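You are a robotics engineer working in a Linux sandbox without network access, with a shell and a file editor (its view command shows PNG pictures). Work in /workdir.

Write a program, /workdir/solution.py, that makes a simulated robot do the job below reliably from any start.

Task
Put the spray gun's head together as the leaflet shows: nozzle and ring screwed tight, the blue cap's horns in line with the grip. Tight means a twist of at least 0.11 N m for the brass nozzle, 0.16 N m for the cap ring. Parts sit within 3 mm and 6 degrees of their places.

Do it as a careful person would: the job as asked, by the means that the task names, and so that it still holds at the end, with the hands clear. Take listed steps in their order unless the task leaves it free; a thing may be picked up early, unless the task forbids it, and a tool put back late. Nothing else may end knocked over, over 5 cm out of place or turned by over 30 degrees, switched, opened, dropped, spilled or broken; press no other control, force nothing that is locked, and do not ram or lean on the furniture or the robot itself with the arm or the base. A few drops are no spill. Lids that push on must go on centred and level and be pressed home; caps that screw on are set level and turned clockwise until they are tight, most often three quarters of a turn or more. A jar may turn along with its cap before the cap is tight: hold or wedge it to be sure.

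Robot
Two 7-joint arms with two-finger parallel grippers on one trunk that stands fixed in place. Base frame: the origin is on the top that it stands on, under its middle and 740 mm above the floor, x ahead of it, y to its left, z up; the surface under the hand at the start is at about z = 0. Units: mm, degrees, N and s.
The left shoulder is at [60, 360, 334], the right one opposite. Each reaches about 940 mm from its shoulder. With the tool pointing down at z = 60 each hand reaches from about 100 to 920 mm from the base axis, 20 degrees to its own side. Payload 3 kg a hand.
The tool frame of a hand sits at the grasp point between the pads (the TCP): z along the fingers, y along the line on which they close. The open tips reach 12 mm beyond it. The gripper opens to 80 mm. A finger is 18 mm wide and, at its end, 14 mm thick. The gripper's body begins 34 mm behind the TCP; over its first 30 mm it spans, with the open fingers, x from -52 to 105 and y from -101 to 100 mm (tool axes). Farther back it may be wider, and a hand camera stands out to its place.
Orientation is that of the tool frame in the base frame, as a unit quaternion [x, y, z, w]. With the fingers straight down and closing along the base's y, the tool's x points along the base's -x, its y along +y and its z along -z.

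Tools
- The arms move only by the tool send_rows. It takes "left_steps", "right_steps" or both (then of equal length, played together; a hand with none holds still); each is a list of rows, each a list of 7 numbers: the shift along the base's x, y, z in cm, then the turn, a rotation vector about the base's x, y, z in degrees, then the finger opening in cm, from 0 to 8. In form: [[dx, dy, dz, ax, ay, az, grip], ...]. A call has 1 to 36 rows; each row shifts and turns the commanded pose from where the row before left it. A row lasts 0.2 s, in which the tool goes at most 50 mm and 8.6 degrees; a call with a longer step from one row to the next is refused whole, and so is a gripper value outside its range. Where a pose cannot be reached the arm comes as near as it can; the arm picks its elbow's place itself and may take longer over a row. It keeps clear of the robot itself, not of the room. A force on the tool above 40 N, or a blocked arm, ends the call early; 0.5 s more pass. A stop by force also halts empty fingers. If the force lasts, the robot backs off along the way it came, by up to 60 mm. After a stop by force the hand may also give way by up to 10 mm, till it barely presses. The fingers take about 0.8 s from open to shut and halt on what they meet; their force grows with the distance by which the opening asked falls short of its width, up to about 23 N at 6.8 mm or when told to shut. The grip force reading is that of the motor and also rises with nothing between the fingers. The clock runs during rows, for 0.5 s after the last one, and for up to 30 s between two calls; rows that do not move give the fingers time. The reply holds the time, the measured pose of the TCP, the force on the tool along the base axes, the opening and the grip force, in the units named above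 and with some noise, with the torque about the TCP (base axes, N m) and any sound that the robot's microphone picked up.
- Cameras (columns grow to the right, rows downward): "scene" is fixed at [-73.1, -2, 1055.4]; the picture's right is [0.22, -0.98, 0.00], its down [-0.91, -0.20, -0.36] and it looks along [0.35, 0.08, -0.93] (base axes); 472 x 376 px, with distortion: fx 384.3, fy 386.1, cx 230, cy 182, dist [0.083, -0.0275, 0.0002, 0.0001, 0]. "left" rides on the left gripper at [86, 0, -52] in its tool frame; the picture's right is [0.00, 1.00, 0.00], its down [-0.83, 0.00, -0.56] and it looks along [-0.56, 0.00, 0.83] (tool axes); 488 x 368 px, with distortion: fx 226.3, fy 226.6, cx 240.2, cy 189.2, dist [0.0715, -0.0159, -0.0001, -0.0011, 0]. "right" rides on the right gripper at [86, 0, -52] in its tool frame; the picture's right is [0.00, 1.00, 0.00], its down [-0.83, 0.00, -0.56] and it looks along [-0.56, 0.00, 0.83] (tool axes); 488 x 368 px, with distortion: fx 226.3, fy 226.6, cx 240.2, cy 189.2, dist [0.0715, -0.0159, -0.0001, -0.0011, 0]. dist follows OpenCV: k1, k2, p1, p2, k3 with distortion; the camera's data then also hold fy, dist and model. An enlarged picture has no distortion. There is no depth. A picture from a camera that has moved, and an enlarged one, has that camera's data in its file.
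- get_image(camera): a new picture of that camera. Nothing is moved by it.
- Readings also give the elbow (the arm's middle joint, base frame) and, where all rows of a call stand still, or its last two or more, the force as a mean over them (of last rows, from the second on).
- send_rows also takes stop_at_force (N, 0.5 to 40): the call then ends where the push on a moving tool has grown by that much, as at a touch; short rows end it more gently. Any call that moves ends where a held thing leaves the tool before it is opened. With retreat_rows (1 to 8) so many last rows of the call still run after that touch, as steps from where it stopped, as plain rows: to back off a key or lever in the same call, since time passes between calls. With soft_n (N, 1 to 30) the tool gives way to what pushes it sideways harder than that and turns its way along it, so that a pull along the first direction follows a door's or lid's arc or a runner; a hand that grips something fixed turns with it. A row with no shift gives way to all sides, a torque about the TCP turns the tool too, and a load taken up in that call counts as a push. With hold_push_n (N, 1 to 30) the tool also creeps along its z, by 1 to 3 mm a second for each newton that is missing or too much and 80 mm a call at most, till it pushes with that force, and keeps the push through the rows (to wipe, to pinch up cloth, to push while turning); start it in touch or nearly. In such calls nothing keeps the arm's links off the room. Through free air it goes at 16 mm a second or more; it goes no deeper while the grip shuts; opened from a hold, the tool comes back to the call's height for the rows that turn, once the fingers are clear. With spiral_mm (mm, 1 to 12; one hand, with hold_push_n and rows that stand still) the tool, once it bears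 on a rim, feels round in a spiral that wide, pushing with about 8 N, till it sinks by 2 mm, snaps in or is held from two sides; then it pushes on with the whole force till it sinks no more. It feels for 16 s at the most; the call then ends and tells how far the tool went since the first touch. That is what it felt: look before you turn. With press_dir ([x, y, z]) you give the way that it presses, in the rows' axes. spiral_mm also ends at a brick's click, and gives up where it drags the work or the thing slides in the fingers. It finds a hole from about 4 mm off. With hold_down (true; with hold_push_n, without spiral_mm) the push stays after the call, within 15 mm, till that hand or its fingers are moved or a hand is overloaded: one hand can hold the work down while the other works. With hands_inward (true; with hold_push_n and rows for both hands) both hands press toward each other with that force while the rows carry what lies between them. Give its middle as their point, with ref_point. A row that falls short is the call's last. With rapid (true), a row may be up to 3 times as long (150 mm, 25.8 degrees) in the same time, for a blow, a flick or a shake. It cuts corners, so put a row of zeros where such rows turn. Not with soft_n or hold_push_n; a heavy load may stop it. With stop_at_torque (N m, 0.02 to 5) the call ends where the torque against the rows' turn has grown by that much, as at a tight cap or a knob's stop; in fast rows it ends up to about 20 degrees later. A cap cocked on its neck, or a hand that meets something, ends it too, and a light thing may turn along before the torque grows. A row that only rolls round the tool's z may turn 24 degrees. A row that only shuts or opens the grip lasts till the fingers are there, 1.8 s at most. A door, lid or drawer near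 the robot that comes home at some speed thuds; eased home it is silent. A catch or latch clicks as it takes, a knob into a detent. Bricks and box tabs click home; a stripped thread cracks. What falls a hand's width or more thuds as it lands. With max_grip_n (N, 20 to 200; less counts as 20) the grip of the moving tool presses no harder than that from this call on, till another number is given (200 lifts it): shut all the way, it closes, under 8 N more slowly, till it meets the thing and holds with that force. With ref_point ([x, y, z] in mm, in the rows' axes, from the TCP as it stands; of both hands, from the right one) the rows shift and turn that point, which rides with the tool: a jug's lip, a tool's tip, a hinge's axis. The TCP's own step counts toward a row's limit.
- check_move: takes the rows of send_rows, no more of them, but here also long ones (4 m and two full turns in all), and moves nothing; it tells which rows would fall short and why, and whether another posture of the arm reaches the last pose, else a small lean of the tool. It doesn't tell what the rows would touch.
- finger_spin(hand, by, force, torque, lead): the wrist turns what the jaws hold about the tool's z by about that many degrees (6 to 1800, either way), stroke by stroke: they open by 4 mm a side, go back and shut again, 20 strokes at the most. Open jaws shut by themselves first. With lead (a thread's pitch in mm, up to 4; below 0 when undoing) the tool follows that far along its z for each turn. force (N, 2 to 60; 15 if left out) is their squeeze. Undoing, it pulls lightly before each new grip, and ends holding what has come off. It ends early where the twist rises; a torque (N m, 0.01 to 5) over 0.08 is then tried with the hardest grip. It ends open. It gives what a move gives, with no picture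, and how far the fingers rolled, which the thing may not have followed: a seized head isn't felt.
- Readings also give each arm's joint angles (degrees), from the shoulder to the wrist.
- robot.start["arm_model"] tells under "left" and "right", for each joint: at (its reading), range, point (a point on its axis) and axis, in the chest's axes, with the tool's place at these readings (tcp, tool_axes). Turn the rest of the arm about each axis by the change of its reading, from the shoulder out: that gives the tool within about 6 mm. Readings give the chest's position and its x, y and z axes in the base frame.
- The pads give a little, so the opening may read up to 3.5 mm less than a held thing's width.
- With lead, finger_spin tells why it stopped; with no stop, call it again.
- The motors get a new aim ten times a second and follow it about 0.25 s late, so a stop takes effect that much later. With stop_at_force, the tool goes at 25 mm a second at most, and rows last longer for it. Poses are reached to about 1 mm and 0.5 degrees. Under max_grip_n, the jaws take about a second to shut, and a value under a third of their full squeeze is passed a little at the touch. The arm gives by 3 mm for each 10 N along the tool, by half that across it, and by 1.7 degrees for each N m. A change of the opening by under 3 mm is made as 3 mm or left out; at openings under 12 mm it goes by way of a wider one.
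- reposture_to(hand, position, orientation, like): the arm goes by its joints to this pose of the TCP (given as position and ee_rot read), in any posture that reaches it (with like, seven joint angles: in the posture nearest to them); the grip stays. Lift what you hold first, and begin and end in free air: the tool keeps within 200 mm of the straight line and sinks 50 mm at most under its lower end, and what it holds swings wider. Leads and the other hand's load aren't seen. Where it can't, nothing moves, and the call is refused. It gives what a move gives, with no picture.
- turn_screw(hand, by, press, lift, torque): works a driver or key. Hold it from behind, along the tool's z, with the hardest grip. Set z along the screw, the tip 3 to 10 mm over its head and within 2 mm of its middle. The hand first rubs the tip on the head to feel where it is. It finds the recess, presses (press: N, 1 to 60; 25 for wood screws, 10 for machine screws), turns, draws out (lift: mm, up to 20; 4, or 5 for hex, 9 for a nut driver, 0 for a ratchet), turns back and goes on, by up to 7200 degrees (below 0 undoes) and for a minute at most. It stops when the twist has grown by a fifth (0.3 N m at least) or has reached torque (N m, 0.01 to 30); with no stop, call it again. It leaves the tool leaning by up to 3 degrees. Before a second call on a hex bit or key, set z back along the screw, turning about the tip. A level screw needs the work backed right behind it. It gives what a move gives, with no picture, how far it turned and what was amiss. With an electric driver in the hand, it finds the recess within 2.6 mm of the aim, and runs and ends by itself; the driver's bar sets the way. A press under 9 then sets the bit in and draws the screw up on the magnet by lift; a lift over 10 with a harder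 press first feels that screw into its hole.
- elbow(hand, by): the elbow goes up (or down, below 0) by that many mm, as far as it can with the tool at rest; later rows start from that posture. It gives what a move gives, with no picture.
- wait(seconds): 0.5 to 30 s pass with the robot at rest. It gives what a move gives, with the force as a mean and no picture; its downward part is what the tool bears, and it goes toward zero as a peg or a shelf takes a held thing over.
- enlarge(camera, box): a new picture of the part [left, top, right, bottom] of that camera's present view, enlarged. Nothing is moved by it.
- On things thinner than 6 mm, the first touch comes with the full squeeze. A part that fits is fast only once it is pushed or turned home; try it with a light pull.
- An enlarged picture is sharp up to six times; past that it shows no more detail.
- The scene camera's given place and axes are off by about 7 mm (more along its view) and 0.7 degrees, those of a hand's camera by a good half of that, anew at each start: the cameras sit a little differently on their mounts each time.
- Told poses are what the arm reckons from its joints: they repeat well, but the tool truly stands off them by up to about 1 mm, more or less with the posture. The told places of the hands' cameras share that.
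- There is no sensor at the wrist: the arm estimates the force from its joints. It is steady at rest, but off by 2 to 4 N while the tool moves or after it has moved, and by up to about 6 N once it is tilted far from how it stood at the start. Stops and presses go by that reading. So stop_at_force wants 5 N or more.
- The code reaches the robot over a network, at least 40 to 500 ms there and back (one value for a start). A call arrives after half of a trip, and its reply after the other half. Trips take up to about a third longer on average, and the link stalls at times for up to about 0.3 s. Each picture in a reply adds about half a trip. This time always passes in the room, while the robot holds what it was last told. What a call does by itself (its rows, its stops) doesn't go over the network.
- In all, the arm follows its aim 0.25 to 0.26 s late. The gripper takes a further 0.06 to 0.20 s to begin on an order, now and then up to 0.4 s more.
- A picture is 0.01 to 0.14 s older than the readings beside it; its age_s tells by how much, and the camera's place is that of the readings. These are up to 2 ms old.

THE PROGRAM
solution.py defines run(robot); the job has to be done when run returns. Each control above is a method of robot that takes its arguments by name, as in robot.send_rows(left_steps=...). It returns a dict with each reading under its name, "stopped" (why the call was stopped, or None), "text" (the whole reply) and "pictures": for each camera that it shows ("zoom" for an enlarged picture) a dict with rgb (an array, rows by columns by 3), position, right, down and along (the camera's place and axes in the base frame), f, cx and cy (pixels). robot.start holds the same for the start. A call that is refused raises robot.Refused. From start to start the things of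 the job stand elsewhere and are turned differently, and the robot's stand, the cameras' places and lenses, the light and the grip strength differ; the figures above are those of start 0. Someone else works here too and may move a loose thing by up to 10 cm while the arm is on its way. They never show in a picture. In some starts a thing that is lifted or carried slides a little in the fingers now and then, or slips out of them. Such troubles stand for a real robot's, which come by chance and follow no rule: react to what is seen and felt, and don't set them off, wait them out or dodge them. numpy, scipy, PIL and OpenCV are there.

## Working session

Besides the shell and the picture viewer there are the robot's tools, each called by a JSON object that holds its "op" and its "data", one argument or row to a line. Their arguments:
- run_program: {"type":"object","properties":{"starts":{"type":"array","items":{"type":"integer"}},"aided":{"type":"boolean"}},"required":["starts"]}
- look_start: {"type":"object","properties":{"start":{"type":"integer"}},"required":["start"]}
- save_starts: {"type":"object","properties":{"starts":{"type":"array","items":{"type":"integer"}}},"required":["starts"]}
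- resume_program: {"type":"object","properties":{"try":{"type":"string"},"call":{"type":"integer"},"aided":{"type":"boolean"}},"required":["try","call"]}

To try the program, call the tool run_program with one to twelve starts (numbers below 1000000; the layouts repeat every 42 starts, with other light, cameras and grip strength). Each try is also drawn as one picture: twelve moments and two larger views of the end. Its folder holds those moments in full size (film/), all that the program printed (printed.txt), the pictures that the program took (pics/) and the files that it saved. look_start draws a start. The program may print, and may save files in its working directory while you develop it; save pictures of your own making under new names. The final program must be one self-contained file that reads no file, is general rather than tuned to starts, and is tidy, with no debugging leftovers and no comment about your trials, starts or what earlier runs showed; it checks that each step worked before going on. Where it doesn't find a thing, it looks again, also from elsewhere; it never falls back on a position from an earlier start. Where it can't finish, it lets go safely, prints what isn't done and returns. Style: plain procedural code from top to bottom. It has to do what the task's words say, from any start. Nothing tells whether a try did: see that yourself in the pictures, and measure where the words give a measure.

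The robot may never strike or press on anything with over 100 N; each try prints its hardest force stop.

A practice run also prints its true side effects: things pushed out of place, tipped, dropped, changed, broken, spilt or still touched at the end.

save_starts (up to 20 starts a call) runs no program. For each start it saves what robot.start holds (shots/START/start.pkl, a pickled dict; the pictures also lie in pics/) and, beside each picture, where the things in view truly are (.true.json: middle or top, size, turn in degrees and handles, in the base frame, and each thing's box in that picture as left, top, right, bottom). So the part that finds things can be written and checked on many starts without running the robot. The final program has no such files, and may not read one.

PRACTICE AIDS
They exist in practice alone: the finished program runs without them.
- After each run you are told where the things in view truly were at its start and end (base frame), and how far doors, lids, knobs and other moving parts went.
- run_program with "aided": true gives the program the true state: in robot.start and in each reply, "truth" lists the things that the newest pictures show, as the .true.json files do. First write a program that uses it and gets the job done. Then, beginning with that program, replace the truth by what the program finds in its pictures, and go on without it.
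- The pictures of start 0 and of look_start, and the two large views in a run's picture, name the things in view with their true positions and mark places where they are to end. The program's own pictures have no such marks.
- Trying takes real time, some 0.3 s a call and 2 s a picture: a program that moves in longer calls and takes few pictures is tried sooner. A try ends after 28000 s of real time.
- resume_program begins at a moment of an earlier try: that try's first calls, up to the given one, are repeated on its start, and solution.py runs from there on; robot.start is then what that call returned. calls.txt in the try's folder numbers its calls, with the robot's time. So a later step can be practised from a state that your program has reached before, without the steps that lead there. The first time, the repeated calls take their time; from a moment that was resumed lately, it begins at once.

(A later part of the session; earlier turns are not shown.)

```bash
cd /workdir; cat src/d_move.py; cat src/f_plan.py
```

```text
# ---------------------------------------------------------------- moving and taking pictures

def act(w, control, **arguments):
    w.reading = getattr(w.robot, control)(**arguments)
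    return w.reading


def tool_pose(w, hand):
    return np.array(w.reading[hand + "_position"], float), Rotation.from_quat(w.reading[hand + "_ee_rot"]).as_matrix()


def width_of(w, hand):
    return w.reading[hand + "_width"]


def send(w, hand, steps, **options):
    """Play (shift, turn) steps with the present grip order."""
    rows = [[*map(float, np.divide(shift, 10)), *map(float, spin), float(w.grip[hand]) / 10] for shift, spin in steps]
    return act(w, "send_rows", **{hand + "_steps": rows}, **options)


def slide(w, hand, shift, spin=(0, 0, 0), step=25.0, rest=0, **options):
    """Shift and turn the tool along a straight line; tells whether it got through."""
    count = int(max(np.linalg.norm(shift) / step, np.linalg.norm(spin) / 7)) + 1
    steps = [(np.divide(shift, count), np.divide(spin, count))] * count + [(np.zeros(3), np.zeros(3))] * rest
    for first in range(0, len(steps), 36):
        if send(w, hand, steps[first:first + 36], **options)["stopped"]:
            return False
    return True


def slide_to(w, hand, pose, **options):
    """Go straight to the pose; tells whether the tool arrived."""
    position, rotation = tool_pose(w, hand)
    through = slide(w, hand, pose[0] - position, rotvec(pose[1] @ rotation.T), **options)
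    position, rotation = tool_pose(w, hand)
    return through and np.linalg.norm(pose[0] - position) < 2.5 and np.linalg.norm(rotvec(pose[1] @ rotation.T)) < 2


def set_grip(w, hand, width, **options):
    w.grip[hand] = float(np.clip(width, 0, 80))
    send(w, hand, [(np.zeros(3), np.zeros(3))], **options)
    return width_of(w, hand)


def riding_balls(w, hand):
    """The fingers, and a ball round whatever they hold."""
    balls = finger_balls(width_of(w, hand))
    return np.vstack([balls, [[0, 0, 6, 26]]]) if w.grip[hand] == 0 else balls


def travel(w, hand, goal):
    """Take the arm to a posture by a free route; tells whether it arrived."""
    arm = w.arms[hand]
    route = joint_route(w, hand, goal, riding_balls(w, hand))
    for posture in route or ():
        start = joints_of(w, hand)
        pieces = int(np.max(np.abs(posture - start) / [50, 50, 50, 50, 70, 70, 170])) + 1
        for joints in np.linspace(start, posture, pieces + 1)[1:]:
            position, rotation = tool_poses(arm, joint_motions(arm, joints[None]))
            try:
                act(w, "reposture_to", hand=hand, position=position[0].tolist(),
                    orientation=Rotation.from_matrix(rotation[0]).as_quat().tolist(), like=joints.tolist())
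            except w.robot.Refused:
                return False
            if w.reading["stopped"]:
                return False
    return route is not None


def rest_for(w, hand, joints):
    """For each stack of postures, the other arm's resting posture that leaves it room (or -1), and a cost."""
    flat, present = joints.reshape(-1, 7), joints_of(w, other(hand))
    slack = np.array([partner_slack(w, hand, flat, rest).reshape(joints.shape[:-1]).min(-1) for rest in REST_POSTURES])
    cost = np.array([0, 0.3, 0.6])[:, None] + np.clip(1 - slack / 25, 0, 1) * 2 + np.where(slack > 0, 0, np.inf) \
        + (np.abs(REST_POSTURES - present).max(1) > 12)[:, None]
    return cost.argmin(0), cost.min(0)


def park(w, hand, rest=0):
    if np.abs(joints_of(w, hand) - REST_POSTURES[rest]).max() > 12 and not travel(w, hand, REST_POSTURES[rest]):
        raise Trouble(f"the {hand} arm finds no way out of the work")


def reach_options(w, hand, paths, costs=0.0):
    """Ways for the arm to pass through each path, a list of tool poses, cheapest first.

    An option holds the path's index, the joints at its first pose and the other arm's resting posture.
    """
    arm = w.arms[hand]
    joints, owners, cost = postures(w, hand, [path[-1] for path in paths])
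    stack, good = [joints], np.ones(len(joints), bool)
    for k in range(len(paths[0]) - 2, -1, -1) if len(joints) else ():
        joints, reached = solve_joints(arm, np.array([paths[i][k][0] for i in owners]),
                                       np.array([paths[i][k][1] for i in owners]), joints, 8, 0.0)
        good &= reached & (np.abs(joints - stack[-1]).max(1) < 60)
        stack.append(joints)
    stack, owners, cost = np.stack(stack[::-1], 1)[good], owners[good], cost[good]
    if not len(stack):
        return []
    slack = own_slack(w, hand, stack.reshape(-1, 7)).reshape(stack.shape[:2]).min(1)
    rest, rest_cost = rest_for(w, hand, stack)
    cost = cost + rest_cost + np.broadcast_to(costs, len(paths))[owners] + 2 * np.clip(1 - slack / 20, 0, 1) \
        + travel_cost(stack[:, 0], joints_of(w, hand))
    return [SimpleNamespace(hand=hand, index=owners[k], joints=stack[k, 0], rest=rest[k], cost=cost[k])
            for k in np.argsort(cost) if slack[k] > 0 and np.isfinite(cost[k])]


def take_option(w, options, tries=4):
    """Travel to the first of the options that can be got to, and return it."""
    for option in options[:tries]:
        park(w, other(option.hand), option.rest)
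        if travel(w, option.hand, option.joints):
            return option
    return None


def go_to_any(w, hand, poses, costs=0.0):
    """Travel to the handiest of the poses; returns its index, or None."""
    balls = np.vstack([HAND_BALLS, riding_balls(w, hand)])
    placed = place_balls(balls, np.array([p[0] for p in poses]), np.array([p[1] for p in poses]))
    free = np.minimum(ground_gap(w, placed) - 35, np.minimum(gun_gap(w, placed), room_gap(w, placed)) - 8) > 0
    option = take_option(w, reach_options(w, hand, [[p] for p in poses], costs + np.where(free, 0, np.inf)))
    return option and option.index


def travel_cost(a, b):
    return np.linalg.norm((a - b) * [1, 1, 1, 1, 0.6, 0.6, 0.3], axis=-1) / 60


def told_pose(picture):
    axes = np.array([picture["right"], picture["down"], picture["along"]], float).T
    return np.array(picture["position"], float), Rotation.from_matrix(axes).as_matrix()


def view_of(w, camera, picture):
    told = told_pose(picture)
    if camera not in HANDS:
        return make_view(picture, told)
    tool = compose(told, inverse(w.told_mount[camera]))
    return make_view(picture, compose(tool, w.mount[camera]), tool, width_of(w, camera))


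def wide_view(w, camera):
    return view_of(w, camera, w.robot.get_image(camera=camera)["pictures"][camera])


def enlarged(w, camera, middle, half_height):
    """An enlarged view round a pixel of the camera's whole picture."""
    size = np.array(w.lens[camera]["rgb"].shape[1::-1], float)
    half = size / size[1] * np.clip(half_height, size[1] / 13, size[1] / 2)
    middle = np.clip(middle, half, size - half)
    box = np.r_[middle - half, middle + half].round().astype(int).tolist()
    return view_of(w, camera, w.robot.enlarge(camera=camera, box=box)["pictures"]["zoom"])


def camera_pose(w, camera):
    return compose(tool_pose(w, camera), w.mount[camera]) if camera in HANDS else told_pose(w.lens[camera])


def close_view(w, camera, points, margin):
    """An enlarged view that holds the points, with a margin in mm round them."""
    lens, seen = w.lens[camera], local(np.atleast_2d(points), camera_pose(w, camera))
    depth = np.maximum(seen[:, 2:], 30)
    flat = seen[:, :2] / depth
    flat *= 1 + lens.get("dist", [0])[0] * np.sum(flat ** 2, 1, keepdims=True)
    pixels, border = [lens["cx"], lens["cy"]] + lens["f"] * flat, lens["f"] * margin / depth
    low, high = (pixels - border).min(0), (pixels + border).max(0)
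    return enlarged(w, camera, (low + high) / 2, np.max((high - low) * [0.76, 1]) / 2)


def viewing_pose(w, hand, point, distance, yaw, lean, offside=0.0):
    """The tool pose that has the point at this distance, offside degrees toward the fingers from the camera's axis."""
    rotation, (eye, axes) = leaning(yaw, lean), w.mount[hand]
    return point - rotation @ (eye + distance * axes @ turn(-EX * offside) @ EZ), rotation


def make_world(robot):
    start = robot.start
    w = SimpleNamespace(robot=robot, reading=start, arms={h: make_arm(start, h) for h in HANDS},
                        grip={h: 80.0 for h in HANDS}, lens=dict(start["pictures"]), told_mount={}, mount={},
                        board=None, gun=None, leaflet=None, stack_top=27.0, stack_radius=6.0, parts={})
    act(w, "wait", seconds=1)
    for hand in HANDS:
        w.lens[hand] = robot.get_image(camera=hand)["pictures"][hand]
        w.mount[hand] = w.told_mount[hand] = compose(inverse(tool_pose(w, hand)), told_pose(w.lens[hand]))
    return w


# ---------------------------------------------------------------- choosing grips

# Where the fingers may take a part: its radius there, and from which height to which.
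GRIP_ZONES = {"seal": (9.3, 0.0, 9.0), "nozzle": (9.6, 0.0, 10.5), "baffle": (16.5, 0.0, 9.0),
              "cap": (13.5, 3.5, 22.0), "ring": (22.2, 0.0, 19.0)}
# From up to this tilt a part drops onto its lower face when it is let go.
RIGHTING_TILT = {"seal": 45.0, "nozzle": 33.0, "baffle": 50.0, "cap": 36.0, "ring": 45.0}
REVERSIBLE = ("seal", "baffle")
STAND_OFF = 50.0
PAD_CORNERS = np.array([(x, 0, z) for x in (-9, 9) for z in (-9, 12)], float)


def tilt_of(pose):
    return angle(pose[1][:, 2], EZ)


def middle_of(name, pose):
    return pose[0] + pose[1][:, 2] * SHAPES[name].height / 2


def parts_gap(w, balls, but):
    solids = [(pose[0], pose[0] + pose[1][:, 2] * SHAPES[name].height, SHAPES[name].radius)
              for name, pose in w.parts.items() if name != but]
    return (solids_distance(balls[..., :3], solids) - balls[..., 3]).min(-1) if solids else np.full(balls.shape[:-2], 99.0)


def hand_slack(w, name, positions, rotations, widths):
    """By how much the hand clears its surroundings at these poses, with the fingers at each of the widths."""
    body = place_balls(HAND_BALLS, positions, rotations)
    fingers = place_balls(np.vstack([finger_balls(width) for width in widths]), positions, rotations)
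    return np.min([ground_gap(w, body) - 4, gun_gap(w, body) - 6, room_gap(w, body) - 6, parts_gap(w, body, name) - 3,
                   gun_gap(w, fingers) - 3, room_gap(w, fingers) - 4, parts_gap(w, fingers, name) - 2], 0)


def tip_gap(w, positions, rotations, widths):
    """How far the finger tips stay off the table and, with some margin sideways, off the board."""
    x, y, z = np.meshgrid([-9, -4.5, 0, 4.5, 9], np.arange(min(widths) / 2, max(widths) / 2 + 15.9, 2), [12, 5, -2])
    points = np.c_[x.ravel(), np.minimum(y.ravel(), max(widths) / 2 + 14), z.ravel()]
    points = np.vstack([points, points * [1, -1, 1]]) @ np.swapaxes(rotations, -1, -2) + positions[..., None, :]
    beside = (np.abs(local(points, w.board)[..., :2]) - BOARD_SIZE[:2] / 2).max(-1)
    return (points[..., 2] - np.where(beside < 1.5, BOARD_SIZE[2], 0)).min(-1)


def release_for(name, held):
    """How to lean the tool so that the held part is set down as upright as can be.

    Returns the lean, the part's tilt, the TCP's height over the surface and how far the part drops.
    """
    leans = np.arange(-45.0, 31, 1.5)
    rotations = np.array([leaning(0, lean) for lean in leans])
    tilts = angle(rotations @ held[1][:, 2], EZ)
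    part_depth = -((held[0] + SHAPES[name].hull @ held[1].T) @ rotations[:, 2].T).min(0)
    heights = np.maximum(part_depth + 0.3, 1.0 - (PAD_CORNERS @ rotations[:, 2].T).min(0))
    body = place_balls(HAND_BALLS, np.outer(heights, EZ), rotations)
    heights += np.maximum(4.5 - (body[..., 2] - body[..., 3]).min(1), 0)
    drops = heights - part_depth
    aim = 90 if tilts.min() > RIGHTING_TILT[name] else 0
    best = np.argmin(np.abs(tilts - aim) / 8 + drops / 2 + np.abs(leans) / 100)
    return leans[best], tilts[best], heights[best], drops[best]


def side_grips(name, pitch, seating):
    """Ways to hold the part across its axis, pitched between the pads: poses in the tool and their costs."""
    _, low, high = GRIP_ZONES[name]
    rotation = turn(EY * pitch) @ DOWN
    axis = rotation[:, 2]
    middles = np.array([(x, 0, z) for x in ((0,) if abs(pitch) < 12 else np.arange(-7.5, 8, 1.5)) for z in np.arange(-2, 13, 0.5)])
    origins = middles - axis * (low + high) / 2
    line = origins[:, None] + axis * np.linspace(low, high, 12)[:, None]
    depth = np.minimum(9 - np.abs(line[..., 0]), np.minimum(line[..., 2] + 9, 12 - line[..., 2]))
    cover = np.clip(depth / 3, 0, 1).mean(1) * (high - low) / min(high - low, 13)
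    keep = cover > 0.3
    if seating or name == "cap":
        keep &= ((PAD_CORNERS - origins[:, None]) @ axis).min(1) > low + (0.9 if seating else 0)
    return origins[keep], rotation, 6 * (1 - np.minimum(cover[keep], 1)) ** 2 + 0.01 * np.abs(middles[keep] - 4 * EZ).sum(1)


def grip_families(name, pose, seating):
    """Candidate grips: the tool's rotation, origins and rotation of the part in it, costs, the width held."""
    axis, tilt = pose[1][:, 2], tilt_of(pose)
    level = unit(np.cross(EZ, axis)) if tilt > 3 else unit(np.cross(EY, axis))
    steep = 55 < tilt < 125
    rolls = [r + half for r in (-12, 0, 12) for half in (0, 180)] if steep else range(0, 360, 15)
    for pitch in (0, -6, 6) if seating else np.arange(-180, 180, 7.5) if tilt > 55 else range(-45, 46, 9):
        origins, rotation, costs = side_grips(name, pitch, seating)
        for roll in rolls if len(origins) else ():
            closing = turn(axis * roll) @ level
            tool = np.array([np.cross(closing, axis), closing, axis]).T @ rotation.T
            if angle(tool[:, 2], -EZ) < 48:
                yield tool, origins, rotation, costs + abs(pitch) * (0.5 if seating else 0), 2 * GRIP_ZONES[name][0]
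    if steep and not seating and name != "cap":
        height = SHAPES[name].height
        for side, lean in itertools.product((1, -1), (0, -15, 15)):
            ahead = turn(axis * lean) @ unit(axis * axis[2] - EZ)
            tool = np.array([np.cross(side * axis, ahead), side * axis, ahead]).T
            origins = np.array([(x, -side * height / 2, z) for x in (-4, -2, 0, 2, 4) for z in np.arange(0, 8.1, 1)])
            yield tool, origins, swing(EZ, side * EY), 2 + 0.1 * np.abs(origins[:, 0]) + 0.02 * origins[:, 2] ** 2, height


def find_grips(w, name, pose, seating):
    """Grips that touch nothing else, for seating the part on the gun or for setting it down anew."""
    grips, releases = [], {}
    for tool, origins, rotation, costs, width in grip_families(name, pose, seating):
        positions = pose[0] - origins @ tool.T
        for play, extra in ((14, 0.0), (8, 0.7)):
            widths = (width - 1, width + play)
            gap = tip_gap(w, positions, tool, widths)
            cost = np.where(gap > 1.0, costs + extra + 0.5 * np.clip(2 - gap, 0, 1), np.inf)
            k = cost.argmin()
            if not np.isfinite(cost[k]):
                continue
            way = positions[k] + np.array([0 * EZ, -tool[:, 2] * STAND_OFF / 2, -tool[:, 2] * STAND_OFF, EZ * 25, EZ * STAND_OFF])
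            slack = hand_slack(w, name, way, np.tile(tool, (5, 1, 1)), widths).min()
            if slack > 0:
                grip = SimpleNamespace(pose=(positions[k], tool), held=(origins[k], tool.T @ pose[1]), width=width,
                                       opening=width + play, seating=seating,
                                       cost=cost[k] + 1.5 * np.clip(1 - slack / 8, 0, 1) + (angle(tool[:, 2], -EZ) / 45) ** 2)
                if not seating:
                    key = (*origins[k].round(1), *rotation[:, 2].round(2))
                    if key not in releases:
                        releases[key] = release_for(name, (origins[k], rotation))
                    _, tilt, _, drop = releases[key]
                    grip.cost += drop / 3 + (tilt / 6 if tilt < RIGHTING_TILT[name] else 14 + abs(tilt - 90) / 6)
                    if abs(tilt - 90) > 25 and tilt >= RIGHTING_TILT[name]:
                        break
                grips.append(grip)
                break
    return sorted(grips, key=lambda grip: grip.cost)


def grip_options(w, grips, hands, most=40):
    """Arm options for the grips, cheapest first; each carries its grip."""
    options = []
    for first in range(0, len(grips), most):
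        batch = grips[first:first + most]
        paths = [[shifted(g.pose, -g.pose[1][:, 2] * STAND_OFF), shifted(g.pose, EZ * STAND_OFF), g.pose] for g in batch]
        for hand in hands:
            for option in reach_options(w, hand, paths, np.array([g.cost for g in batch])):
                option.grip = batch[option.index]
                options.append(option)
        if options:
            break
    return sorted(options, key=lambda option: option.cost)


def plan_pick(w, name, pose):
    """Options for taking the part straight to the gun or, failing that, for laying it down better."""
    direct = grip_options(w, find_grips(w, name, pose, True), w.fitters) if tilt_of(pose) < 55 else []
    if direct and direct[0].cost < 14:
        return direct
    indirect = grip_options(w, find_grips(w, name, pose, False), HANDS)
    for option in indirect:
        option.cost += 8
    return sorted(direct + indirect, key=lambda option: option.cost)


def free_spots(w, name):
    """Level places on the board and the table round it, with a cost for what stands near."""
    grid = np.array([(x, y, 0) for x in np.arange(-200, 201, 25) for y in np.arange(-360, 361, 30)], float)
    beside = (np.abs(grid[:, :2]) - BOARD_SIZE[:2] / 2).max(1)
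    spots = (w.board[0] + grid @ w.board[1].T) * [1, 1, 0] + np.outer(beside < 0, EZ * BOARD_SIZE[2])
    balls = np.c_[spots + 20 * EZ, np.zeros(len(spots))][:, None]
    tall = np.concatenate([balls, balls + [0, 0, 60, 0]], 1)
    near = np.min([gun_gap(w, tall) - 35, room_gap(w, tall) - 35, parts_gap(w, balls, name) - 25, 1.5 * np.abs(beside) - 25]
                  + [np.linalg.norm(spots - arm.foot, axis=1) - 200 for arm in w.arms.values()], 0) - SHAPES[name].radius / 2
    keep = (near > 10) & (spots[:, 0] > 120)
    return spots[keep], 4 * np.clip(1 - near[keep] / 60, 0, 1) + (beside[keep] > 0)


def plan_set_down(w, hand, name, held, width):
    """Options for setting the held part down where it is easy to take up again; each carries its tool pose."""
    lean, tilt, height, _ = release_for(name, held)
    spots, costs = free_spots(w, name)
    reach = {h: np.linalg.norm(spots - w.arms[h].foot, axis=1) for h in HANDS}
    awkward = {h: np.clip((np.abs(reach[h] - 520) - 130) / 50, 0, 9) ** 2 for h in HANDS}
    costs = costs + awkward[hand] + np.min([awkward[h] for h in w.fitters], 0) \
        + np.linalg.norm(spots - tool_pose(w, hand)[0], axis=1) / 150
    chosen = []
    for k in np.argsort(costs):
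        if len(chosen) < 8 and all(np.linalg.norm(spots[k] - spots[j]) > 50 for j in chosen):
            chosen.append(k)
    poses, pose_costs = [], []
    for k, yaw in itertools.product(chosen, range(0, 360, 30)):
        rotation = leaning(yaw, lean)
        poses.append((spots[k] + EZ * height - rotation @ middle_of(name, held) * [1, 1, 0], rotation))
        pose_costs.append(costs[k])
    positions, rotations = np.array([p[0] for p in poses]), np.array([p[1] for p in poses])
    slack = np.min([hand_slack(w, name, positions + EZ * rise, rotations, (width, width + 16)) for rise in (0, 25, 50)], 0)
    pose_costs = np.where(slack > 0, pose_costs, np.inf)
    options, verdicts, good = reach_options(w, hand, [[shifted(p, EZ * STAND_OFF), p] for p in poses], pose_costs), {}, []
    for option in options:
        option.pose = poses[option.index]
        if option.index not in verdicts and len(verdicts) < 14:
            position, rotation = compose(option.pose, held)
            upright = tilt < RIGHTING_TILT[name]
            axis = EZ if upright else unit(rotation[:, 2] * [1, 1, 0])
            level = option.pose[0][2] - height
            lying = (position * [1, 1, 0] + EZ * (level + (0 if upright else SHAPES[name].radius)), swing(EZ, axis))
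            later = grip_options(w, find_grips(w, name, lying, upright), w.fitters if upright else HANDS)
            verdicts[option.index] = later[0].cost - (0 if upright else 6) if later else np.inf
        option.cost += verdicts.get(option.index, np.inf)
        if np.isfinite(option.cost):
            good.append(option)
            if verdicts[option.index] < 7 and len(good) >= 4:
                break
    return sorted(good, key=lambda option: option.cost)
```

```bash
cd /workdir; cat lib.py; cat e2.py; cat t3.py; cat t2.py; cat tab.py
```

```text
import pickle,time,glob,os
for f in sorted(glob.glob('/workdir/src/[a-y]_*.py')): exec(compile(open(f).read(),f,'exec'))
np.set_printoptions(suppress=True,linewidth=200,precision=2)
from dv import sheet
def told_pose(pic): return np.array(pic['position'],float),Rotation.from_matrix(np.array([pic['right'],pic['down'],pic['along']]).T).as_matrix()
def draw(view,items,s=1,camera=None):
    im=cv2.resize(view.rgb,None,fx=s,fy=s,interpolation=cv2.INTER_CUBIC)
    v=SimpleNamespace(**{**vars(view),'pose':camera or view.pose})
    for shape,pose in items:
        _,px,n=visible_edges(v,shape,pose,0.8)
        for p in (px+.5)*s-.5: cv2.circle(im,tuple(np.int32(p*16)),int(14),(0,255,0),-1,cv2.LINE_AA,4)
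    return im
def loadlog(run):
    d=pickle.load(open(glob.glob(f'/workdir/runs/{run}*')[0]+'/log.pkl','rb')); return d['start'],d['log']
def logview(l,mount=None):
    told=told_pose(l['pic']); h=l['camera']
    if h not in HANDS or l['told_mount'] is None: return make_view(l['pic'],told)
    tool=compose(told,inverse(l['told_mount'][h]))
    return make_view(l['pic'],compose(tool,mount or l['mount'][h]),tool,l['state'][h+'_width'])
def resid(items,reach=0.7):
    """per rim: LSQ (dr,dz); per wall: dr"""
    rows={}
    for view,cam,shape,pose in items:
        slopes(view); v=SimpleNamespace(**{**vars(view),'pose':cam})
        P,px,n=visible_edges(v,shape,pose,0.5); sc=v.focal/np.linalg.norm(pose[0]-cam[0])
        off,q=match_edges(v,px,n,reach*sc)
        r=np.hypot(P[:,0],P[:,1]); er=P*[1,1,0]/r[:,None]
        J=lambda d:np.sum((project(v,pose[0]+(P+0.01*d)@pose[1].T)-px)*n,1)/0.01
        Jr,Jz=J(er),J(EZ)
        for i in range(len(P)):
            k=[j for j,(a,b) in enumerate(shape.rims) if abs(a-r[i])<1e-3 and abs(b-P[i,2])<1e-3]
            if k: key=('rim',*shape.rims[k[0]].round(2).tolist())
            else:
                key=('other',)
                for (r0,z0),(r1,z1) in zip(shape.outline,shape.outline[1:]):
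                    if z0<P[i,2]<z1 and abs(r0+(r1-r0)*(P[i,2]-z0)/(z1-z0)-r[i])<1e-2: key=('wall',float(r0),float(z0),float(z1),'lo' if P[i,2]<(z0+z1)/2 else 'hi')
            rows.setdefault(key,[]).append((Jr[i]/sc,Jz[i]/sc,off[i]/sc,q[i]))
    for k,a in sorted(rows.items(),key=str):
        a=np.array(a); A=a[:,:2]*([1,1] if k[0]=='rim' else [1,0]); wq=a[:,3].copy()
        for _ in range(8):
            x=np.linalg.solve((A.T*wq)@A+0.3*np.eye(2),(A.T*wq)@a[:,2]); wq=a[:,3]/(1+((a[:,2]-A@x)/.12)**2)
        print('  ',k,'dr,dz',x,'n',len(a),'q %.2f'%a[:,3].mean(),'inl %.2f'%wq.mean())
def setup(robot):
    w=SimpleNamespace(**pickle.load(open('/workdir/w0.pkl','rb'))) if False else None
def world0(robot):
    first='arm_model' in robot.start
    if not first: robot.start['arm_model']=AM
    if 'pictures' not in robot.start: robot.start['pictures']={}
    w=make_world(robot); robot.w=w
    w.mount['right']=compose(w.told_mount['right'],(np.array([-2.35,4,8.08]),turn([-.33,.03,-.14])))
    w.board=(np.array([280,100,4.5]),np.eye(3)); w.gun=(np.array([259.85,95.38,148.8]),np.eye(3)); w.leaflet=(np.array([441,10,0.]),turn(EZ*-4)@turn(EY*27))
    return w
def inhand(w,h,name,guess):
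    act(w,'wait',seconds=.5)
    p=compose(tool_pose(w,h),guess); v=close_view(w,h,p[0]+p[1][:,2]*SHAPES[name].height/2,SHAPES[name].radius+12)
    p,sh=fit_pose([v],SHAPES[name],compose(v.tool,guess),shift=(3,3,3),tilt=8); g=compose(inverse(v.tool),p)
    print('inhand',name,g[0],'axis',g[1][:,2]*100,'guess',guess[0],guess[1][:,2]*100,sh); return g
def job(robot):
    w=world0(robot); h='right'
    park(w,'left')
    # seal
    part=(np.array([126.1,202.1,0]),np.eye(3)); G=(np.array([126.1,202.1,13.5]),leaning(90,0))
    print(go_to_any(w,h,[shifted(G,EZ*50)]))
    set_grip(w,h,35)
    slide_to(w,h,G,step=8); set_grip(w,h,0); robot.tr('seal')
    g=compose(inverse(G),part)
    slide(w,h,EZ*60); robot.tag='seal_hand'; g=inhand(w,h,'seal',g)
    poses=[]
    for yaw in (180,150,120):
        R=leaning(yaw,0); poses.append((w.gun[0]+EZ*45-R@g[0],R))
    k=go_to_any(w,h,poses); R=poses[k][1]
    slide_to(w,h,(w.gun[0]+EZ*32-R@g[0],R)); act(w,'wait',seconds=.5)
    robot.tag='seal_over'; v=close_view(w,h,[w.gun[0],w.gun[0]+EZ*38],22)
    p,sh=fit_pose([v],SHAPES['seal'],compose(v.tool,g),shift=(1,1,1),tilt=3)
    H,sh2=fit_pose([v],SHAPES['head'],w.gun,shift=(1,1,1),tilt=.01,covers=[(SHAPES['seal'],p)])
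    print(p[0],p[1][:,2]*100,sh,H[0],sh2)
    slide(w,h,(H[0]-p[0])*[1,1,0]-EZ*10)
    for i in range(4):
        ok=slide(w,h,-EZ*6.5,step=2,stop_at_force=8); robot.tr('seal')
        if not ok: break
    act(w,'wait',seconds=.5)
    set_grip(w,h,35); slide(w,h,EZ*45); robot.tr('seal'); robot.tag='seal_on'; close_view(w,h,w.gun[0]+EZ*10,30)
    # nozzle
    ax=unit([-.81,.58,0]); part=(np.array([266.13,-154.29,18.5]),swing(EZ,ax))
    best=[]
    z=-(np.cos(np.radians(40))*EZ+np.sin(np.radians(40))*ax); x=unit(np.cross(np.cross(EZ,ax),z)); x*=np.sign(x[2]); R=np.array([x,np.cross(z,x),z]).T
    G=(part[0]+ax*7+EZ*7,R)
    print('gap',ground_gap(w,place_balls(finger_balls(30),*G)),ground_gap(w,place_balls(HAND_BALLS,*G)),gun_gap(w,place_balls(HAND_BALLS,*G)))
    print(go_to_any(w,h,[shifted(G,EZ*45)]))
from lib import *
import json,sys
def layout(i):
    T={}
    for c in ('scene','left','right'):
        for t in json.load(open(f'shots/{i}/pics/000_{c}.true.json'))['things']: T[t['name']]=t
    return T
s=pickle.load(open('shots/0/start.pkl','rb'))
w=SimpleNamespace(arms={h:make_arm(s,h) for h in HANDS},reading=dict(s),board=(np.array([280,100,4.5]),np.eye(3)),gun=(np.array([260,95,149.]),np.eye(3)),stack_top=27,stack_radius=6,
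  leaflet=(np.array([441,10,0.]),turn(EZ*-4)@turn(EY*27)),fitters=HANDS,grip={'left':80,'right':80})
ax=unit([-.81,.58,0])
w.parts=dict(seal=(np.array([126.,202,0]),np.eye(3)),nozzle=(np.array([266.13,-154.29,18.6]),swing(EZ,ax)),baffle=(np.array([347.,354,9]),np.eye(3)),cap=(np.array([349.,-98,9]),np.eye(3)),ring=(np.array([121.,-20,0]),np.eye(3)))
for n,p in w.parts.items():
    t=time.time(); o=plan_pick(w,n,p); print(n,len(o),round(time.time()-t,1))
    for x in o[:2]:
        g=x.grip; print('  ',x.hand,round(x.cost,1),round(g.cost,1),g.seating,x.joints.round(),x.rest,g.pose[0],g.pose[1][:,2],g.pose[1][:,0],g.held[0],g.held[1][:,2],g.opening)
    if o and not o[0].grip.seating:
        g=o[0].grip; print(release_for(n,g.held)); t=time.time(); r=plan_set_down(w,o[0].hand,n,g.held,g.width); print(len(r),time.time()-t,r[0].pose[0],r[0].cost,r[0].joints)
from lib import *
import dv
s,L=loadlog('009'); mount=pickle.load(open('mount0.pkl','rb'))
ims=[]
for name,c,R in (('cap',[349,-98,9],turn(EZ*-4)),('baffle',[347,354,9],np.eye(3))):
    vs=[logview(l,mount) for l in L if l['tag']==name]
    p=(np.array(c,float),R)
    p,sh=fit_pose(vs,SHAPES[name],p,tilt=0.2); print(name,p[0],p[1][:,2],rotvec(p[1]),sh)
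    resid([(v,v.pose,SHAPES[name],p) for v in vs],.7)
    ims+=[draw(v,[(SHAPES[name],p)]) for v in vs[:3 if name=='cap' else 1]]
# ring from the earlier run
import json
pic=json.load(open('runs/006_start0/pics/032_zoom.json')); pic['rgb']=cv2.imread('runs/006_start0/pics/032_zoom.png')[...,::-1].copy()
v=make_view(pic,compose(compose(told_pose(pic),inverse(L[2]['told_mount']['right'])),mount))
p,sh=fit_pose([v],SHAPES['ring'],(np.array([121,-20,0.]),np.eye(3)),shift=(3,3,.05),tilt=.1); print('ring',p[0],sh); resid([(v,v.pose,SHAPES['ring'],p)],1); ims.append(draw(v,[(SHAPES['ring'],p)]))
def aspic(v): return dict(position=v.pose[0],right=v.pose[1][:,0],down=v.pose[1][:,1],along=v.pose[1][:,2],f=v.focal,cx=v.centre[0],cy=v.centre[1])
def solids(im,v,S,o=0,c=(255,0,255)):
    for x in S:
        if len(x)==2: dv.box(im,aspic(v),np.add(x[0],o),np.add(x[1],o),c)
        else:
            for t in np.linspace(0,1,2+int(np.linalg.norm(np.subtract(x[1],x[0]))/120)): dv.circ(im,aspic(v),o+np.add(x[0],t*np.subtract(x[1],x[0])),np.subtract(x[1],x[0]),x[2])
arm=make_arm(s,'left')
for i in (17,18,19,20):
    v=logview(L[i],mount); im=v.rgb.copy(); solids(im,v,MAST_SOLIDS+foot_solids(arm)); ims.append(im)
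L7=pickle.load(open('runs/007_start0/log.pkl','rb'))
for i in (8,9,16):
    pic=L7[i]['pic']; v=make_view(pic,compose(compose(told_pose(pic),inverse(L[2]['told_mount']['right'])),mount)); im=v.rgb.copy()
    solids(im,v,GUN_SOLIDS,np.array([259.85,95.4,148.8])); solids(im,v,MAST_SOLIDS); ims.append(im)
sheet(ims,'pics/m3.png',4)
import json,glob,collections
D=collections.defaultdict(dict)
for i in range(46):
    for c in ('scene','left','right'):
        for t in json.load(open(f'shots/{i}/pics/000_{c}.true.json'))['things']:
            D[t['name']][i]=t
print(list(D))
for i in range(46):
    s=f'{i:2d} '
    for n in D:
        t=D[n].get(i)
        if t: s+=f"|{n.split()[-1][:4]} {t['centre'][0]:.0f},{t['centre'][1]:.0f} y{t['yaw']:.0f} t{t['tilt']} z{t['foot_top_z'][0]:.0f}-{t['foot_top_z'][1]:.0f} "
    print(s)
```

View /workdir/start0/pics/000_scene.png

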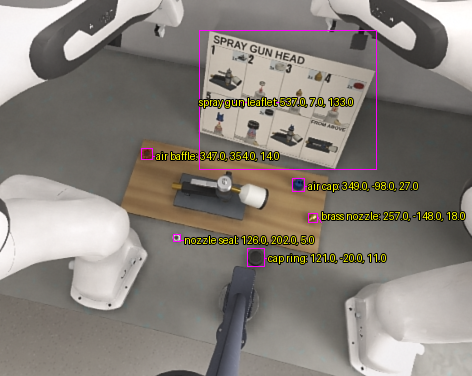

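```bash
cd /workdir; python3 tab.py | cut -c1-330 | head -44; ls runs; ls runs/010*; cat runs/010*/printed.txt | cut -c1-260; cat am.py | cut -c1-200; cat dv.py; cat mont.py
```

```text
['nozzle seal', 'air baffle', 'air cap', 'brass nozzle', 'cap ring', 'spray gun leaflet', 'spray gun', 'spray gun work board']
 0 |seal 126,202 y111 t0 z0-9 |baff 347,354 y-132 t0 z9-18 |cap 349,-98 y-94 t0 z9-45 |nozz 257,-148 y-125 t90 z9-28 |ring 121,-20 y41 t0 z0-21 |leaf 537,7 y-94 t0 z0-265 
 1 |seal 162,167 y-140 t0 z0-9 |baff 227,272 y-13 t0 z9-18 |cap 360,-210 y84 t0 z9-45 |nozz 204,-85 y95 t85 z0-21 |ring 394,-293 y-145 t17 z-3-35 |leaf 588,-115 y-91 t0 z0-265 |gun 310,13 y-90 t0 z9-176 
 2 |baff 276,334 y-31 t32 z-3-28 |cap 150,-254 y-1 t0 z0-36 |nozz 316,-118 y134 t90 z9-28 |ring 348,-259 y174 t0 z0-21 |leaf 537,93 y-93 t0 z0-265 
 3 |baff 340,246 y-116 t0 z9-18 |cap 152,-29 y26 t23 z-2-48 |nozz 240,-252 y55 t90 z0-19 |ring 292,-244 y93 t15 z0-33 |leaf 529,87 y-87 t0 z0-265 |gun 260,63 y-90 t0 z9-176 |boar 280,50 y-90 t0 z0-9 
 4 |seal 202,281 y-33 t0 z0-9 |baff 212,57 y-158 t35 z-3-28 |cap 306,-129 y154 t0 z9-45 |nozz 187,-138 y-133 t90 z-4-23 |ring 404,43 y152 t0 z9-30 |leaf 569,40 y-93 t0 z0-265 |gun 310,113 y-90 t0 z9-176 
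 5 |seal 253,224 y139 t0 z9-18 |baff 371,278 y126 t0 z9-18 |cap 196,25 y30 t0 z0-36 |nozz 413,-215 y-18 t90 z9-28 |ring 225,-171 y-48 t0 z9-30 |leaf 598,20 y-94 t0 z0-265 
 6 |seal 130,151 y45 t0 z9-18 |baff 232,285 y-129 t27 z-3-26 |cap 362,75 y-17 t19 z-1-46 |nozz 321,-102 y-16 t90 z9-28 |ring 209,-188 y121 t0 z9-30 |leaf 502,2 y-89 t0 z0-265 
 7 |seal 252,217 y-79 t0 z9-18 |baff 289,297 y-144 t0 z0-9 |cap 303,-318 y170 t96 z-8-36 |nozz 231,-99 y4 t90 z9-28 |ring 456,76 y37 t17 z-2-36 |leaf 613,-56 y-93 t0 z0-265 |gun 310,13 y-90 t0 z9-176 |boar 330,0 y-90 t0 z0-9 
 8 |seal 162,140 y-144 t0 z0-9 |baff 427,127 y-72 t0 z9-18 |cap 216,-222 y98 t0 z9-45 |nozz 314,-178 y-45 t90 z9-28 |ring 398,-253 y-43 t0 z9-30 |leaf 567,51 y-88 t0 z0-265 
 9 |seal 235,168 y-86 t0 z9-18 |baff 420,254 y-97 t0 z9-18 |cap 316,-308 y-142 t0 z0-36 |nozz 268,-224 y14 t90 z9-28 |ring 404,-90 y-151 t0 z9-30 |leaf 576,-69 y-92 t0 z0-265 |gun 310,13 y-90 t0 z9-176 
10 |seal 155,150 y9 t0 z0-9 |baff 420,25 y-42 t0 z9-18 |cap 196,-56 y-37 t17 z-2-46 |nozz 309,-186 y-77 t90 z9-28 |ring 303,-259 y99 t0 z9-30 |leaf 604,-65 y-90 t0 z0-265 |gun 310,13 y-90 t0 z9-176 |boar 330,0 y-90 t0 z0-9 
11 |seal 177,175 y-100 t0 z9-18 |baff 217,237 y-29 t25 z-2-24 |cap 293,-215 y88 t0 z9-45 |nozz 343,-347 y138 t90 z0-19 |ring 217,-303 y95 t0 z9-30 |leaf 536,3 y-96 t0 z0-265 |gun 260,-37 y-90 t0 z9-176 
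12 |baff 382,276 y174 t0 z9-18 |cap 202,67 y86 t24 z0-46 |ring 216,-75 y45 t0 z9-30 |leaf 575,-58 y-88 t0 z0-265 |gun 310,13 y-90 t0 z9-176 |boar 330,0 y-90 t0 z0-9 
13 |seal 253,175 y-4 t0 z9-18 |baff 363,308 y-99 t0 z0-9 |cap 403,-135 y61 t0 z9-45 |nozz 218,-50 y-123 t90 z9-28 |ring 263,-292 y20 t16 z-1-35 |leaf 602,12 y-93 t0 z0-265 
14 |baff 227,151 y-20 t0 z9-18 |cap 230,-256 y73 t0 z9-45 |nozz 358,-311 y135 t90 z9-28 |ring 410,-50 y-121 t0 z9-30 |leaf 573,-110 y-94 t0 z0-265 |gun 310,-87 y-90 t0 z9-176 
15 |seal 232,176 y-45 t0 z9-18 |baff 223,248 y-150 t0 z9-18 |cap 225,-41 y-77 t0 z9-45 |nozz 330,-207 y136 t90 z9-28 |ring 271,-307 y-1 t0 z0-21 |leaf 588,-35 y-83 t0 z0-265 |gun 310,13 y-90 t0 z9-176 
16 |seal 85,193 y112 t0 z0-9 |baff 375,406 y-29 t0 z0-9 |cap 259,-130 y152 t0 z9-45 |nozz 219,175 y-19 t90 z9-28 |ring 302,-62 y-161 t0 z9-30 |leaf 617,164 y-92 t0 z0-265 |gun 310,113 y-90 t0 z9-176 |boar 330,100 y-90 t0 z0-9 
17 |seal 174,192 y-175 t0 z9-18 |baff 279,216 y-112 t0 z9-18 |cap 330,-165 y-20 t0 z9-45 |nozz 235,-161 y-151 t90 z9-28 |ring 148,-43 y-14 t14 z-1-33 |leaf 532,-53 y-87 t0 z0-265 
18 |seal 219,158 y-177 t0 z9-18 |baff 234,268 y-107 t0 z9-18 |cap 481,123 y77 t96 z-8-36 |nozz 400,101 y166 t90 z9-28 |ring 257,-265 y13 t0 z9-30 |leaf 610,-43 y-87 t0 z0-265 |gun 310,13 y-90 t0 z9-176 |boar 330,0 y-90 t0 z0-9 
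19 |seal 139,44 y74 t0 z0-9 |baff 419,3 y94 t0 z9-18 |cap 417,55 y109 t0 z9-45 |nozz 167,31 y-176 t90 z-3-22 |ring 334,-349 y90 t13 z0-31 |leaf 600,-98 y-86 t0 z0-265 
20 |seal 171,152 y144 t0 z0-9 |baff 228,235 y-110 t0 z9-18 |cap 225,-184 y-54 t0 z9-45 |nozz 224,-271 y-160 t90 z9-28 |ring 302,-298 y-157 t14 z-1-33 |leaf 571,50 y-88 t0 z0-265 |gun 310,13 y-90 t0 z9-176 |boar 330,0 y-90 t0 z0-9 
21 |seal 209,330 y-164 t45 z-1-21 |baff 286,393 y7 t0 z9-18 |cap 196,-100 y-84 t0 z0-36 |nozz 199,-32 y127 t90 z0-19 |ring 379,-15 y-143 t0 z9-30 |leaf 595,161 y-86 t0 z0-265 |gun 310,163 y-90 t0 z9-176 |boar 330,150 y-90 t0 z0-9 
22 |seal 141,135 y-104 t0 z0-9 |baff 448,137 y-87 t34 z0-26 |cap 414,-103 y-110 t0 z9-45 |nozz 212,-51 y-89 t90 z9-28 |ring 403,-242 y77 t0 z9-30 |leaf 604,4 y-83 t0 z0-265 |gun 310,13 y-90 t0 z9-176 
23 |seal 229,202 y-112 t0 z9-18 |baff 254,286 y-66 t25 z-2-24 |cap 397,-310 y-99 t0 z0-36 |nozz 206,57 y19 t90 z0-19 |ring 418,92 y-81 t0 z9-30 |leaf 620,41 y-92 t0 z0-265 
24 |seal 157,-198 y91 t35 z0-18 |baff 221,-64 y-117 t26 z-2-25 |cap 364,-541 y34 t0 z9-45 |nozz 346,-309 y-155 t90 z9-28 |ring 282,-642 y18 t16 z-1-34 |leaf 561,-347 y-89 t0 z0-265 |gun 260,-337 y-90 t0 z9-176 |boar 280,-350 y-90 t0 z0-9 
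25 |baff 209,266 y-27 t26 z-2-25 |cap 335,-176 y99 t0 z9-45 |ring 418,-55 y-165 t0 z9-30 |leaf 570,-29 y-89 t0 z0-265 |gun 310,13 y-90 t0 z9-176 |boar 330,0 y-90 t0 z0-9 
26 |seal 226,265 y-84 t0 z9-18 |baff 376,312 y37 t0 z9-18 |cap 371,-80 y-144 t0 z9-45 |nozz 157,-193 y142 t87 z-1-22 |ring 169,-40 y-21 t0 z9-30 |leaf 546,6 y-93 t0 z0-265 |gun 260,63 y-90 t0 z9-176 
27 |seal 284,287 y-95 t0 z9-18 |baff 418,262 y117 t0 z9-18 |cap 197,118 y104 t17 z-1-45 |nozz 196,187 y-44 t90 z0-19 |ring 283,-156 y36 t0 z9-30 |leaf 580,51 y-93 t0 z0-265 |gun 310,113 y-90 t0 z9-176 |boar 330,100 y-90 t0 z0-9 
28 |seal 195,143 y-70 t0 z0-9 |baff 351,324 y113 t0 z9-18 |cap 405,135 y33 t0 z9-45 |nozz 203,16 y172 t90 z0-19 |ring 399,-235 y160 t23 z-2-39 |leaf 580,23 y-87 t0 z0-265 |gun 310,63 y-90 t0 z9-176 |boar 330,50 y-90 t0 z0-9 
29 |seal 75,189 y-156 t0 z0-9 |baff 258,231 y0 t0 z9-18 |cap 383,171 y-51 t0 z9-45 |nozz 164,-209 y-113 t90 z9-28 |ring 292,-153 y61 t0 z9-30 |leaf 539,95 y-86 t0 z0-265 |gun 260,63 y-90 t0 z9-176 |boar 280,50 y-90 t0 z0-9 
30 |seal 191,217 y-21 t180 z0-9 |baff 442,241 y-155 t0 z9-18 |cap 262,-237 y-150 t0 z9-45 |nozz 202,-274 y-15 t90 z-4-23 |ring 331,-285 y-167 t22 z-1-38 |leaf 606,-51 y-91 t0 z0-265 |gun 310,13 y-90 t0 z9-176 |boar 330,0 y-90 t0 z0-9 
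31 |seal 159,213 y27 t43 z-2-21 |baff 155,77 y-36 t21 z-2-22 |cap 257,-208 y-25 t0 z9-45 |nozz 198,-148 y35 t90 z9-28 |ring 219,-274 y116 t0 z9-30 |leaf 531,-11 y-85 t0 z0-265 |gun 260,13 y-90 t0 z9-176 
32 |baff 209,165 y141 t25 z-3-25 |cap 384,-134 y175 t0 z9-45 |nozz 333,-93 y24 t90 z9-28 |ring 202,14 y-134 t16 z-2-35 |leaf 588,39 y-95 t0 z0-265 
33 |seal 206,198 y-90 t90 z-4-22 |baff 301,374 y48 t0 z9-18 |cap 255,-53 y97 t0 z9-45 |nozz 233,16 y-115 t90 z9-28 |ring 221,-157 y-128 t0 z9-30 |leaf 607,47 y-87 t0 z0-265 |gun 310,113 y-90 t0 z9-176 
34 |seal 219,201 y129 t0 z9-18 |baff 320,371 y167 t0 z9-18 |cap 327,-66 y-74 t0 z9-45 |nozz 260,-43 y-119 t90 z9-28 |ring 198,-82 y-175 t14 z0-32 |leaf 608,95 y-95 t0 z0-265 |gun 310,113 y-90 t0 z9-176 
35 |seal 136,156 y-4 t0 z0-9 |baff 453,103 y31 t23 z-2-23 |cap 211,-281 y58 t24 z-2-48 |nozz 409,-300 y69 t90 z0-19 |ring 351,-274 y-23 t0 z9-30 |leaf 607,16 y-92 t0 z0-265 |gun 310,13 y-90 t0 z9-176 
36 |seal 223,198 y-132 t0 z9-18 |baff 376,188 y-54 t0 z9-18 |cap 383,-254 y12 t0 z9-45 |nozz 288,-283 y-2 t90 z9-28 |ring 220,-270 y177 t19 z-3-37 |leaf 593,-77 y-88 t0 z0-265 |gun 310,13 y-90 t0 z9-176 |boar 330,0 y-90 t0 z0-9 
37 |seal 121,138 y-75 t0 z0-9 |baff 224,-104 y165 t0 z9-18 |cap 198,19 y118 t18 z-2-46 |nozz 251,-205 y-25 t90 z9-28 |ring 453,30 y81 t19 z-1-36 |leaf 598,-109 y-88 t0 z0-265 |gun 310,-37 y-90 t0 z9-176 
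38 |seal 133,157 y-129 t0 z0-9 |baff 253,358 y-3 t0 z0-9 |cap 397,-148 y-77 t0 z9-45 |nozz 230,-49 y45 t90 z9-28 |ring 219,-197 y47 t0 z9-30 |leaf 567,-14 y-89 t0 z0-265 |gun 310,63 y-90 t0 z9-176 |boar 330,50 y-90 t0 z0-9 
39 |baff 373,36 y-161 t0 z9-18 |cap 225,-254 y-35 t0 z9-45 |nozz 182,-144 y144 t90 z9-28 |ring 366,-266 y-45 t0 z9-30 |leaf 557,-103 y-94 t0 z0-265 |gun 260,13 y-90 t0 z9-176 
40 |seal 178,204 y-92 t0 z0-9 |baff 410,10 y-136 t0 z9-18 |cap 417,-95 y-38 t0 z9-45 |nozz 198,-72 y124 t90 z0-19 |ring 222,-169 y-3 t0 z9-30 |leaf 592,45 y-82 t0 z0-265 |gun 310,63 y-90 t0 z9-176 
41 |seal 27,161 y-86 t0 z0-9 |baff 305,114 y167 t0 z9-18 |cap 318,-250 y-136 t0 z9-45 |nozz 299,-104 y-165 t90 z9-28 |ring 109,-74 y-65 t21 z-2-38 |leaf 486,-134 y-91 t0 z0-265 |gun 210,13 y-90 t0 z9-176 
42 |seal 126,202 y111 t0 z0-9 |baff 347,354 y-132 t0 z9-18 |cap 349,-98 y-94 t0 z9-45 |nozz 257,-148 y-125 t90 z9-28 |ring 121,-20 y41 t0 z0-21 |leaf 537,7 y-94 t0 z0-265 
002_start1
005_start0
006_start0
007_start0
008_start0
009_start0
010_start0
calls.txt
film
film.png
log.pkl
pics
printed.txt
solution.py
  [1] 1.6 wait r {'seconds': 1} p[571.6, -121.6, 385.6] F[0.0, -0.1, 0.0] T[0.01, 0.01, 0.01] w80.2/0.1 q[20, 1, 5, 109, 0, 70, 25]  
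  [4] 4.3 repost l  p[359.0, 611.7, 490.4] F[1.8, 1.1, -1.0] T[0.0, 0.13, -0.04] w80.2/0.1 q[-40, -30, 0, 125, 0, 85, -40] dq0  
None
  [5] 5.6 send_r r  p[571.6, -121.6, 385.5] F[0.1, -0.1, 0.0] T[0.01, 0.01, -0.01] w35.0/0.2 q[20, 1, 5, 109, 0, 70, 25]  
  [6] 13.4 send_r r  p[380.7, 18.4, 227.0] F[0.7, -0.4, 0.6] T[0.18, 0.03, -0.03] w35.0/0.1 q[32, 0, 17, 136, 0, 44, 11]  
  [7] 17.8 send_r r  p[296.9, 83.4, 161.4] F[-0.3, 1.3, 1.0] T[-0.13, -0.11, 0.06] w34.6/0.1 q[38, 9, 24, 137, -4, 35, 7] stopped in row 19 (right hand): the force on the tool passed its limit at 54 N (the readings are from after the stop); the commanded pose 
  [8] 18.9 send_r r  p[296.4, 82.8, 160.7] F[-0.1, 2.2, -0.1] T[-0.35, -0.04, 0.04] w0.0/18.4 q[38, 9, 24, 137, -5, 35, 8]  ['stops so far: 1, the hardest at 54 N']
     TRUTH nozzle seal [126.0, 202.0, 5.0] yaw 111.0 tilt 0 [0.0, 9.0]
  [9] 20.1 send_r r  p[296.2, 82.7, 220.6] F[0.4, 1.2, -0.6] T[0.06, 0.06, -0.08] w0.0/18.3 q[37, 1, 25, 135, 0, 44, 4]  ['stops so far: 1, the hardest at 54 N']
  [10] 21.3 wait r {'seconds': 0.5} p[296.3, 82.8, 220.3] F[0.4, 1.1, -0.8] T[0.05, 0.12, -0.09] w0.0/18.2 q[37, 1, 25, 135, 0, 44, 4]  ['stops so far: 1, the hardest at 54 N']
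inhand seal [ 0.   0.  13.5] axis [  -0.   -0. -100.] guess [ 0.   0.  13.5] [   0.    0. -100.] 0.0
Traceback (most recent call last):
  File "solution.py", line 821, in run
    try: job(spy)
         ~~~^^^^^
  File "solution.py", line 765, in job
    k=go_to_any(w,h,poses); R=poses[k][1]
                              ~~~~~^^^
TypeError: list indices must be integers or slices, not NoneType
calls 11 pics 3 real 15 cpu 1
AM={'left': {'at': [6.4, -30.7, 0.31, 134.82, 0.17, 75.88, 6.57], 'range': [[-164.0, 164.0], [-99.0, 99.0], [-164.0, 164.0], [6.0, 174.0], [-164.0, 164.0], [-33.0, 179.0], [-209.0, 119.0]], 'point': [
import pickle, numpy as np, cv2
from PIL import Image
def load(run): return pickle.load(open(f'runs/{run}/log.pkl','rb'))
def proj(pic,P):
    d=np.asarray(P,float)-pic['position']; z=d@pic['along']; x=d@pic['right']/z; y=d@pic['down']/z
    k=1
    if 'dist' in pic: r2=x*x+y*y; k=1+pic['dist'][0]*r2+pic['dist'][1]*r2*r2
    return np.stack([pic['cx']+pic['f']*x*k,pic['cy']+pic.get('fy',pic['f'])*y*k],-1)
def grid(im,pic,o,a,b,ra,rb,step,s=1):
    for i in np.arange(ra[0],ra[1]+1,step):
        p=proj(pic,[o+a*i+b*t for t in np.linspace(rb[0],rb[1],20)])*s
        cv2.polylines(im,[np.int32(p*16)],False,(255,0,0) if i==0 else (0,160,255),1,cv2.LINE_AA,4)
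    for j in np.arange(rb[0],rb[1]+1,step):
        p=proj(pic,[o+a*t+b*j for t in np.linspace(ra[0],ra[1],20)])*s
        cv2.polylines(im,[np.int32(p*16)],False,(255,0,0) if j==0 else (0,160,255),1,cv2.LINE_AA,4)
def sheet(ims,out,cols=3):
    h=max(i.shape[0] for i in ims); w=max(i.shape[1] for i in ims)
    W=np.zeros((h*((len(ims)+cols-1)//cols),w*cols,3),np.uint8)
    for k,i in enumerate(ims): W[h*(k//cols):h*(k//cols)+i.shape[0],w*(k%cols):w*(k%cols)+i.shape[1]]=i
    Image.fromarray(W).save(out)
def ray(pic,uv):
    x=(uv[0]-pic['cx'])/pic['f']; y=(uv[1]-pic['cy'])/pic.get('fy',pic['f'])
    if 'dist' in pic:
        x0,y0=x,y
        for _ in range(10):
            r2=x*x+y*y;k=1+pic['dist'][0]*r2+pic['dist'][1]*r2*r2; x,y=x0/k,y0/k
    return pic['along']+x*pic['right']+y*pic['down']
def onplane(pic,uv,ax,val):
    d=ray(pic,uv); return (pic['position']+d*(val-pic['position'][ax])/d[ax]).round(1)
def line(im,pic,a,b,c=(255,0,255),s=1):
    P=np.linspace(a,b,12)
    if ((P-pic['position'])@pic['along']).min()<5: return
    p=(proj(pic,P)+.5)*s-.5
    if abs(p).max()<1e4: cv2.polylines(im,[np.int32(p*16)],False,c,1,cv2.LINE_AA,4)
def box(im,pic,lo,hi,c=(255,0,255),s=1):
    import itertools
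    V=list(itertools.product(*zip(lo,hi)))
    for a in V:
        for b in V:
            if a<b and sum(x!=y for x,y in zip(a,b))==1: line(im,pic,np.array(a,float),np.array(b,float),c,s)
def circ(im,pic,c0,ax,r,c=(0,255,0),s=1):
    ax=np.array(ax,float);ax/=np.linalg.norm(ax); u=np.cross(ax,[.3,.5,.8]);u/=np.linalg.norm(u);v=np.cross(ax,u)
    t=np.linspace(0,2*np.pi,48); P=np.array(c0)+r*(np.outer(np.cos(t),u)+np.outer(np.sin(t),v))
    if ((P-pic['position'])@pic['along']).min()<5: return
    p=(proj(pic,P)+.5)*s-.5
    if abs(p).max()<1e4: cv2.polylines(im,[np.int32(p*16)],False,c,1,cv2.LINE_AA,4)
def tri(obs):
    A=np.zeros((3,3));b=np.zeros(3)
    for pic,uv in obs:
        d=ray(pic,uv);d/=np.linalg.norm(d);M=np.eye(3)-np.outer(d,d);A+=M;b+=M@pic['position']
    return np.linalg.solve(A,b).round(1)
import sys
from PIL import Image
def mont(files,out,cols=3,scale=1):
    ims=[Image.open(f).convert('RGB') for f in files]
    w=max(i.width for i in ims);h=max(i.height for i in ims)
    w=int(w*scale);h=int(h*scale)
    rows=(len(ims)+cols-1)//cols
    W=Image.new('RGB',(w*cols,h*rows))
    for k,i in enumerate(ims):
        W.paste(i.resize((int(i.width*scale),int(i.height*scale)),Image.LANCZOS),(w*(k%cols),h*(k//cols)))
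    W.save(out)
if __name__=='__main__':
    mont(sys.argv[4:],sys.argv[1],int(sys.argv[2]),float(sys.argv[3]))
```

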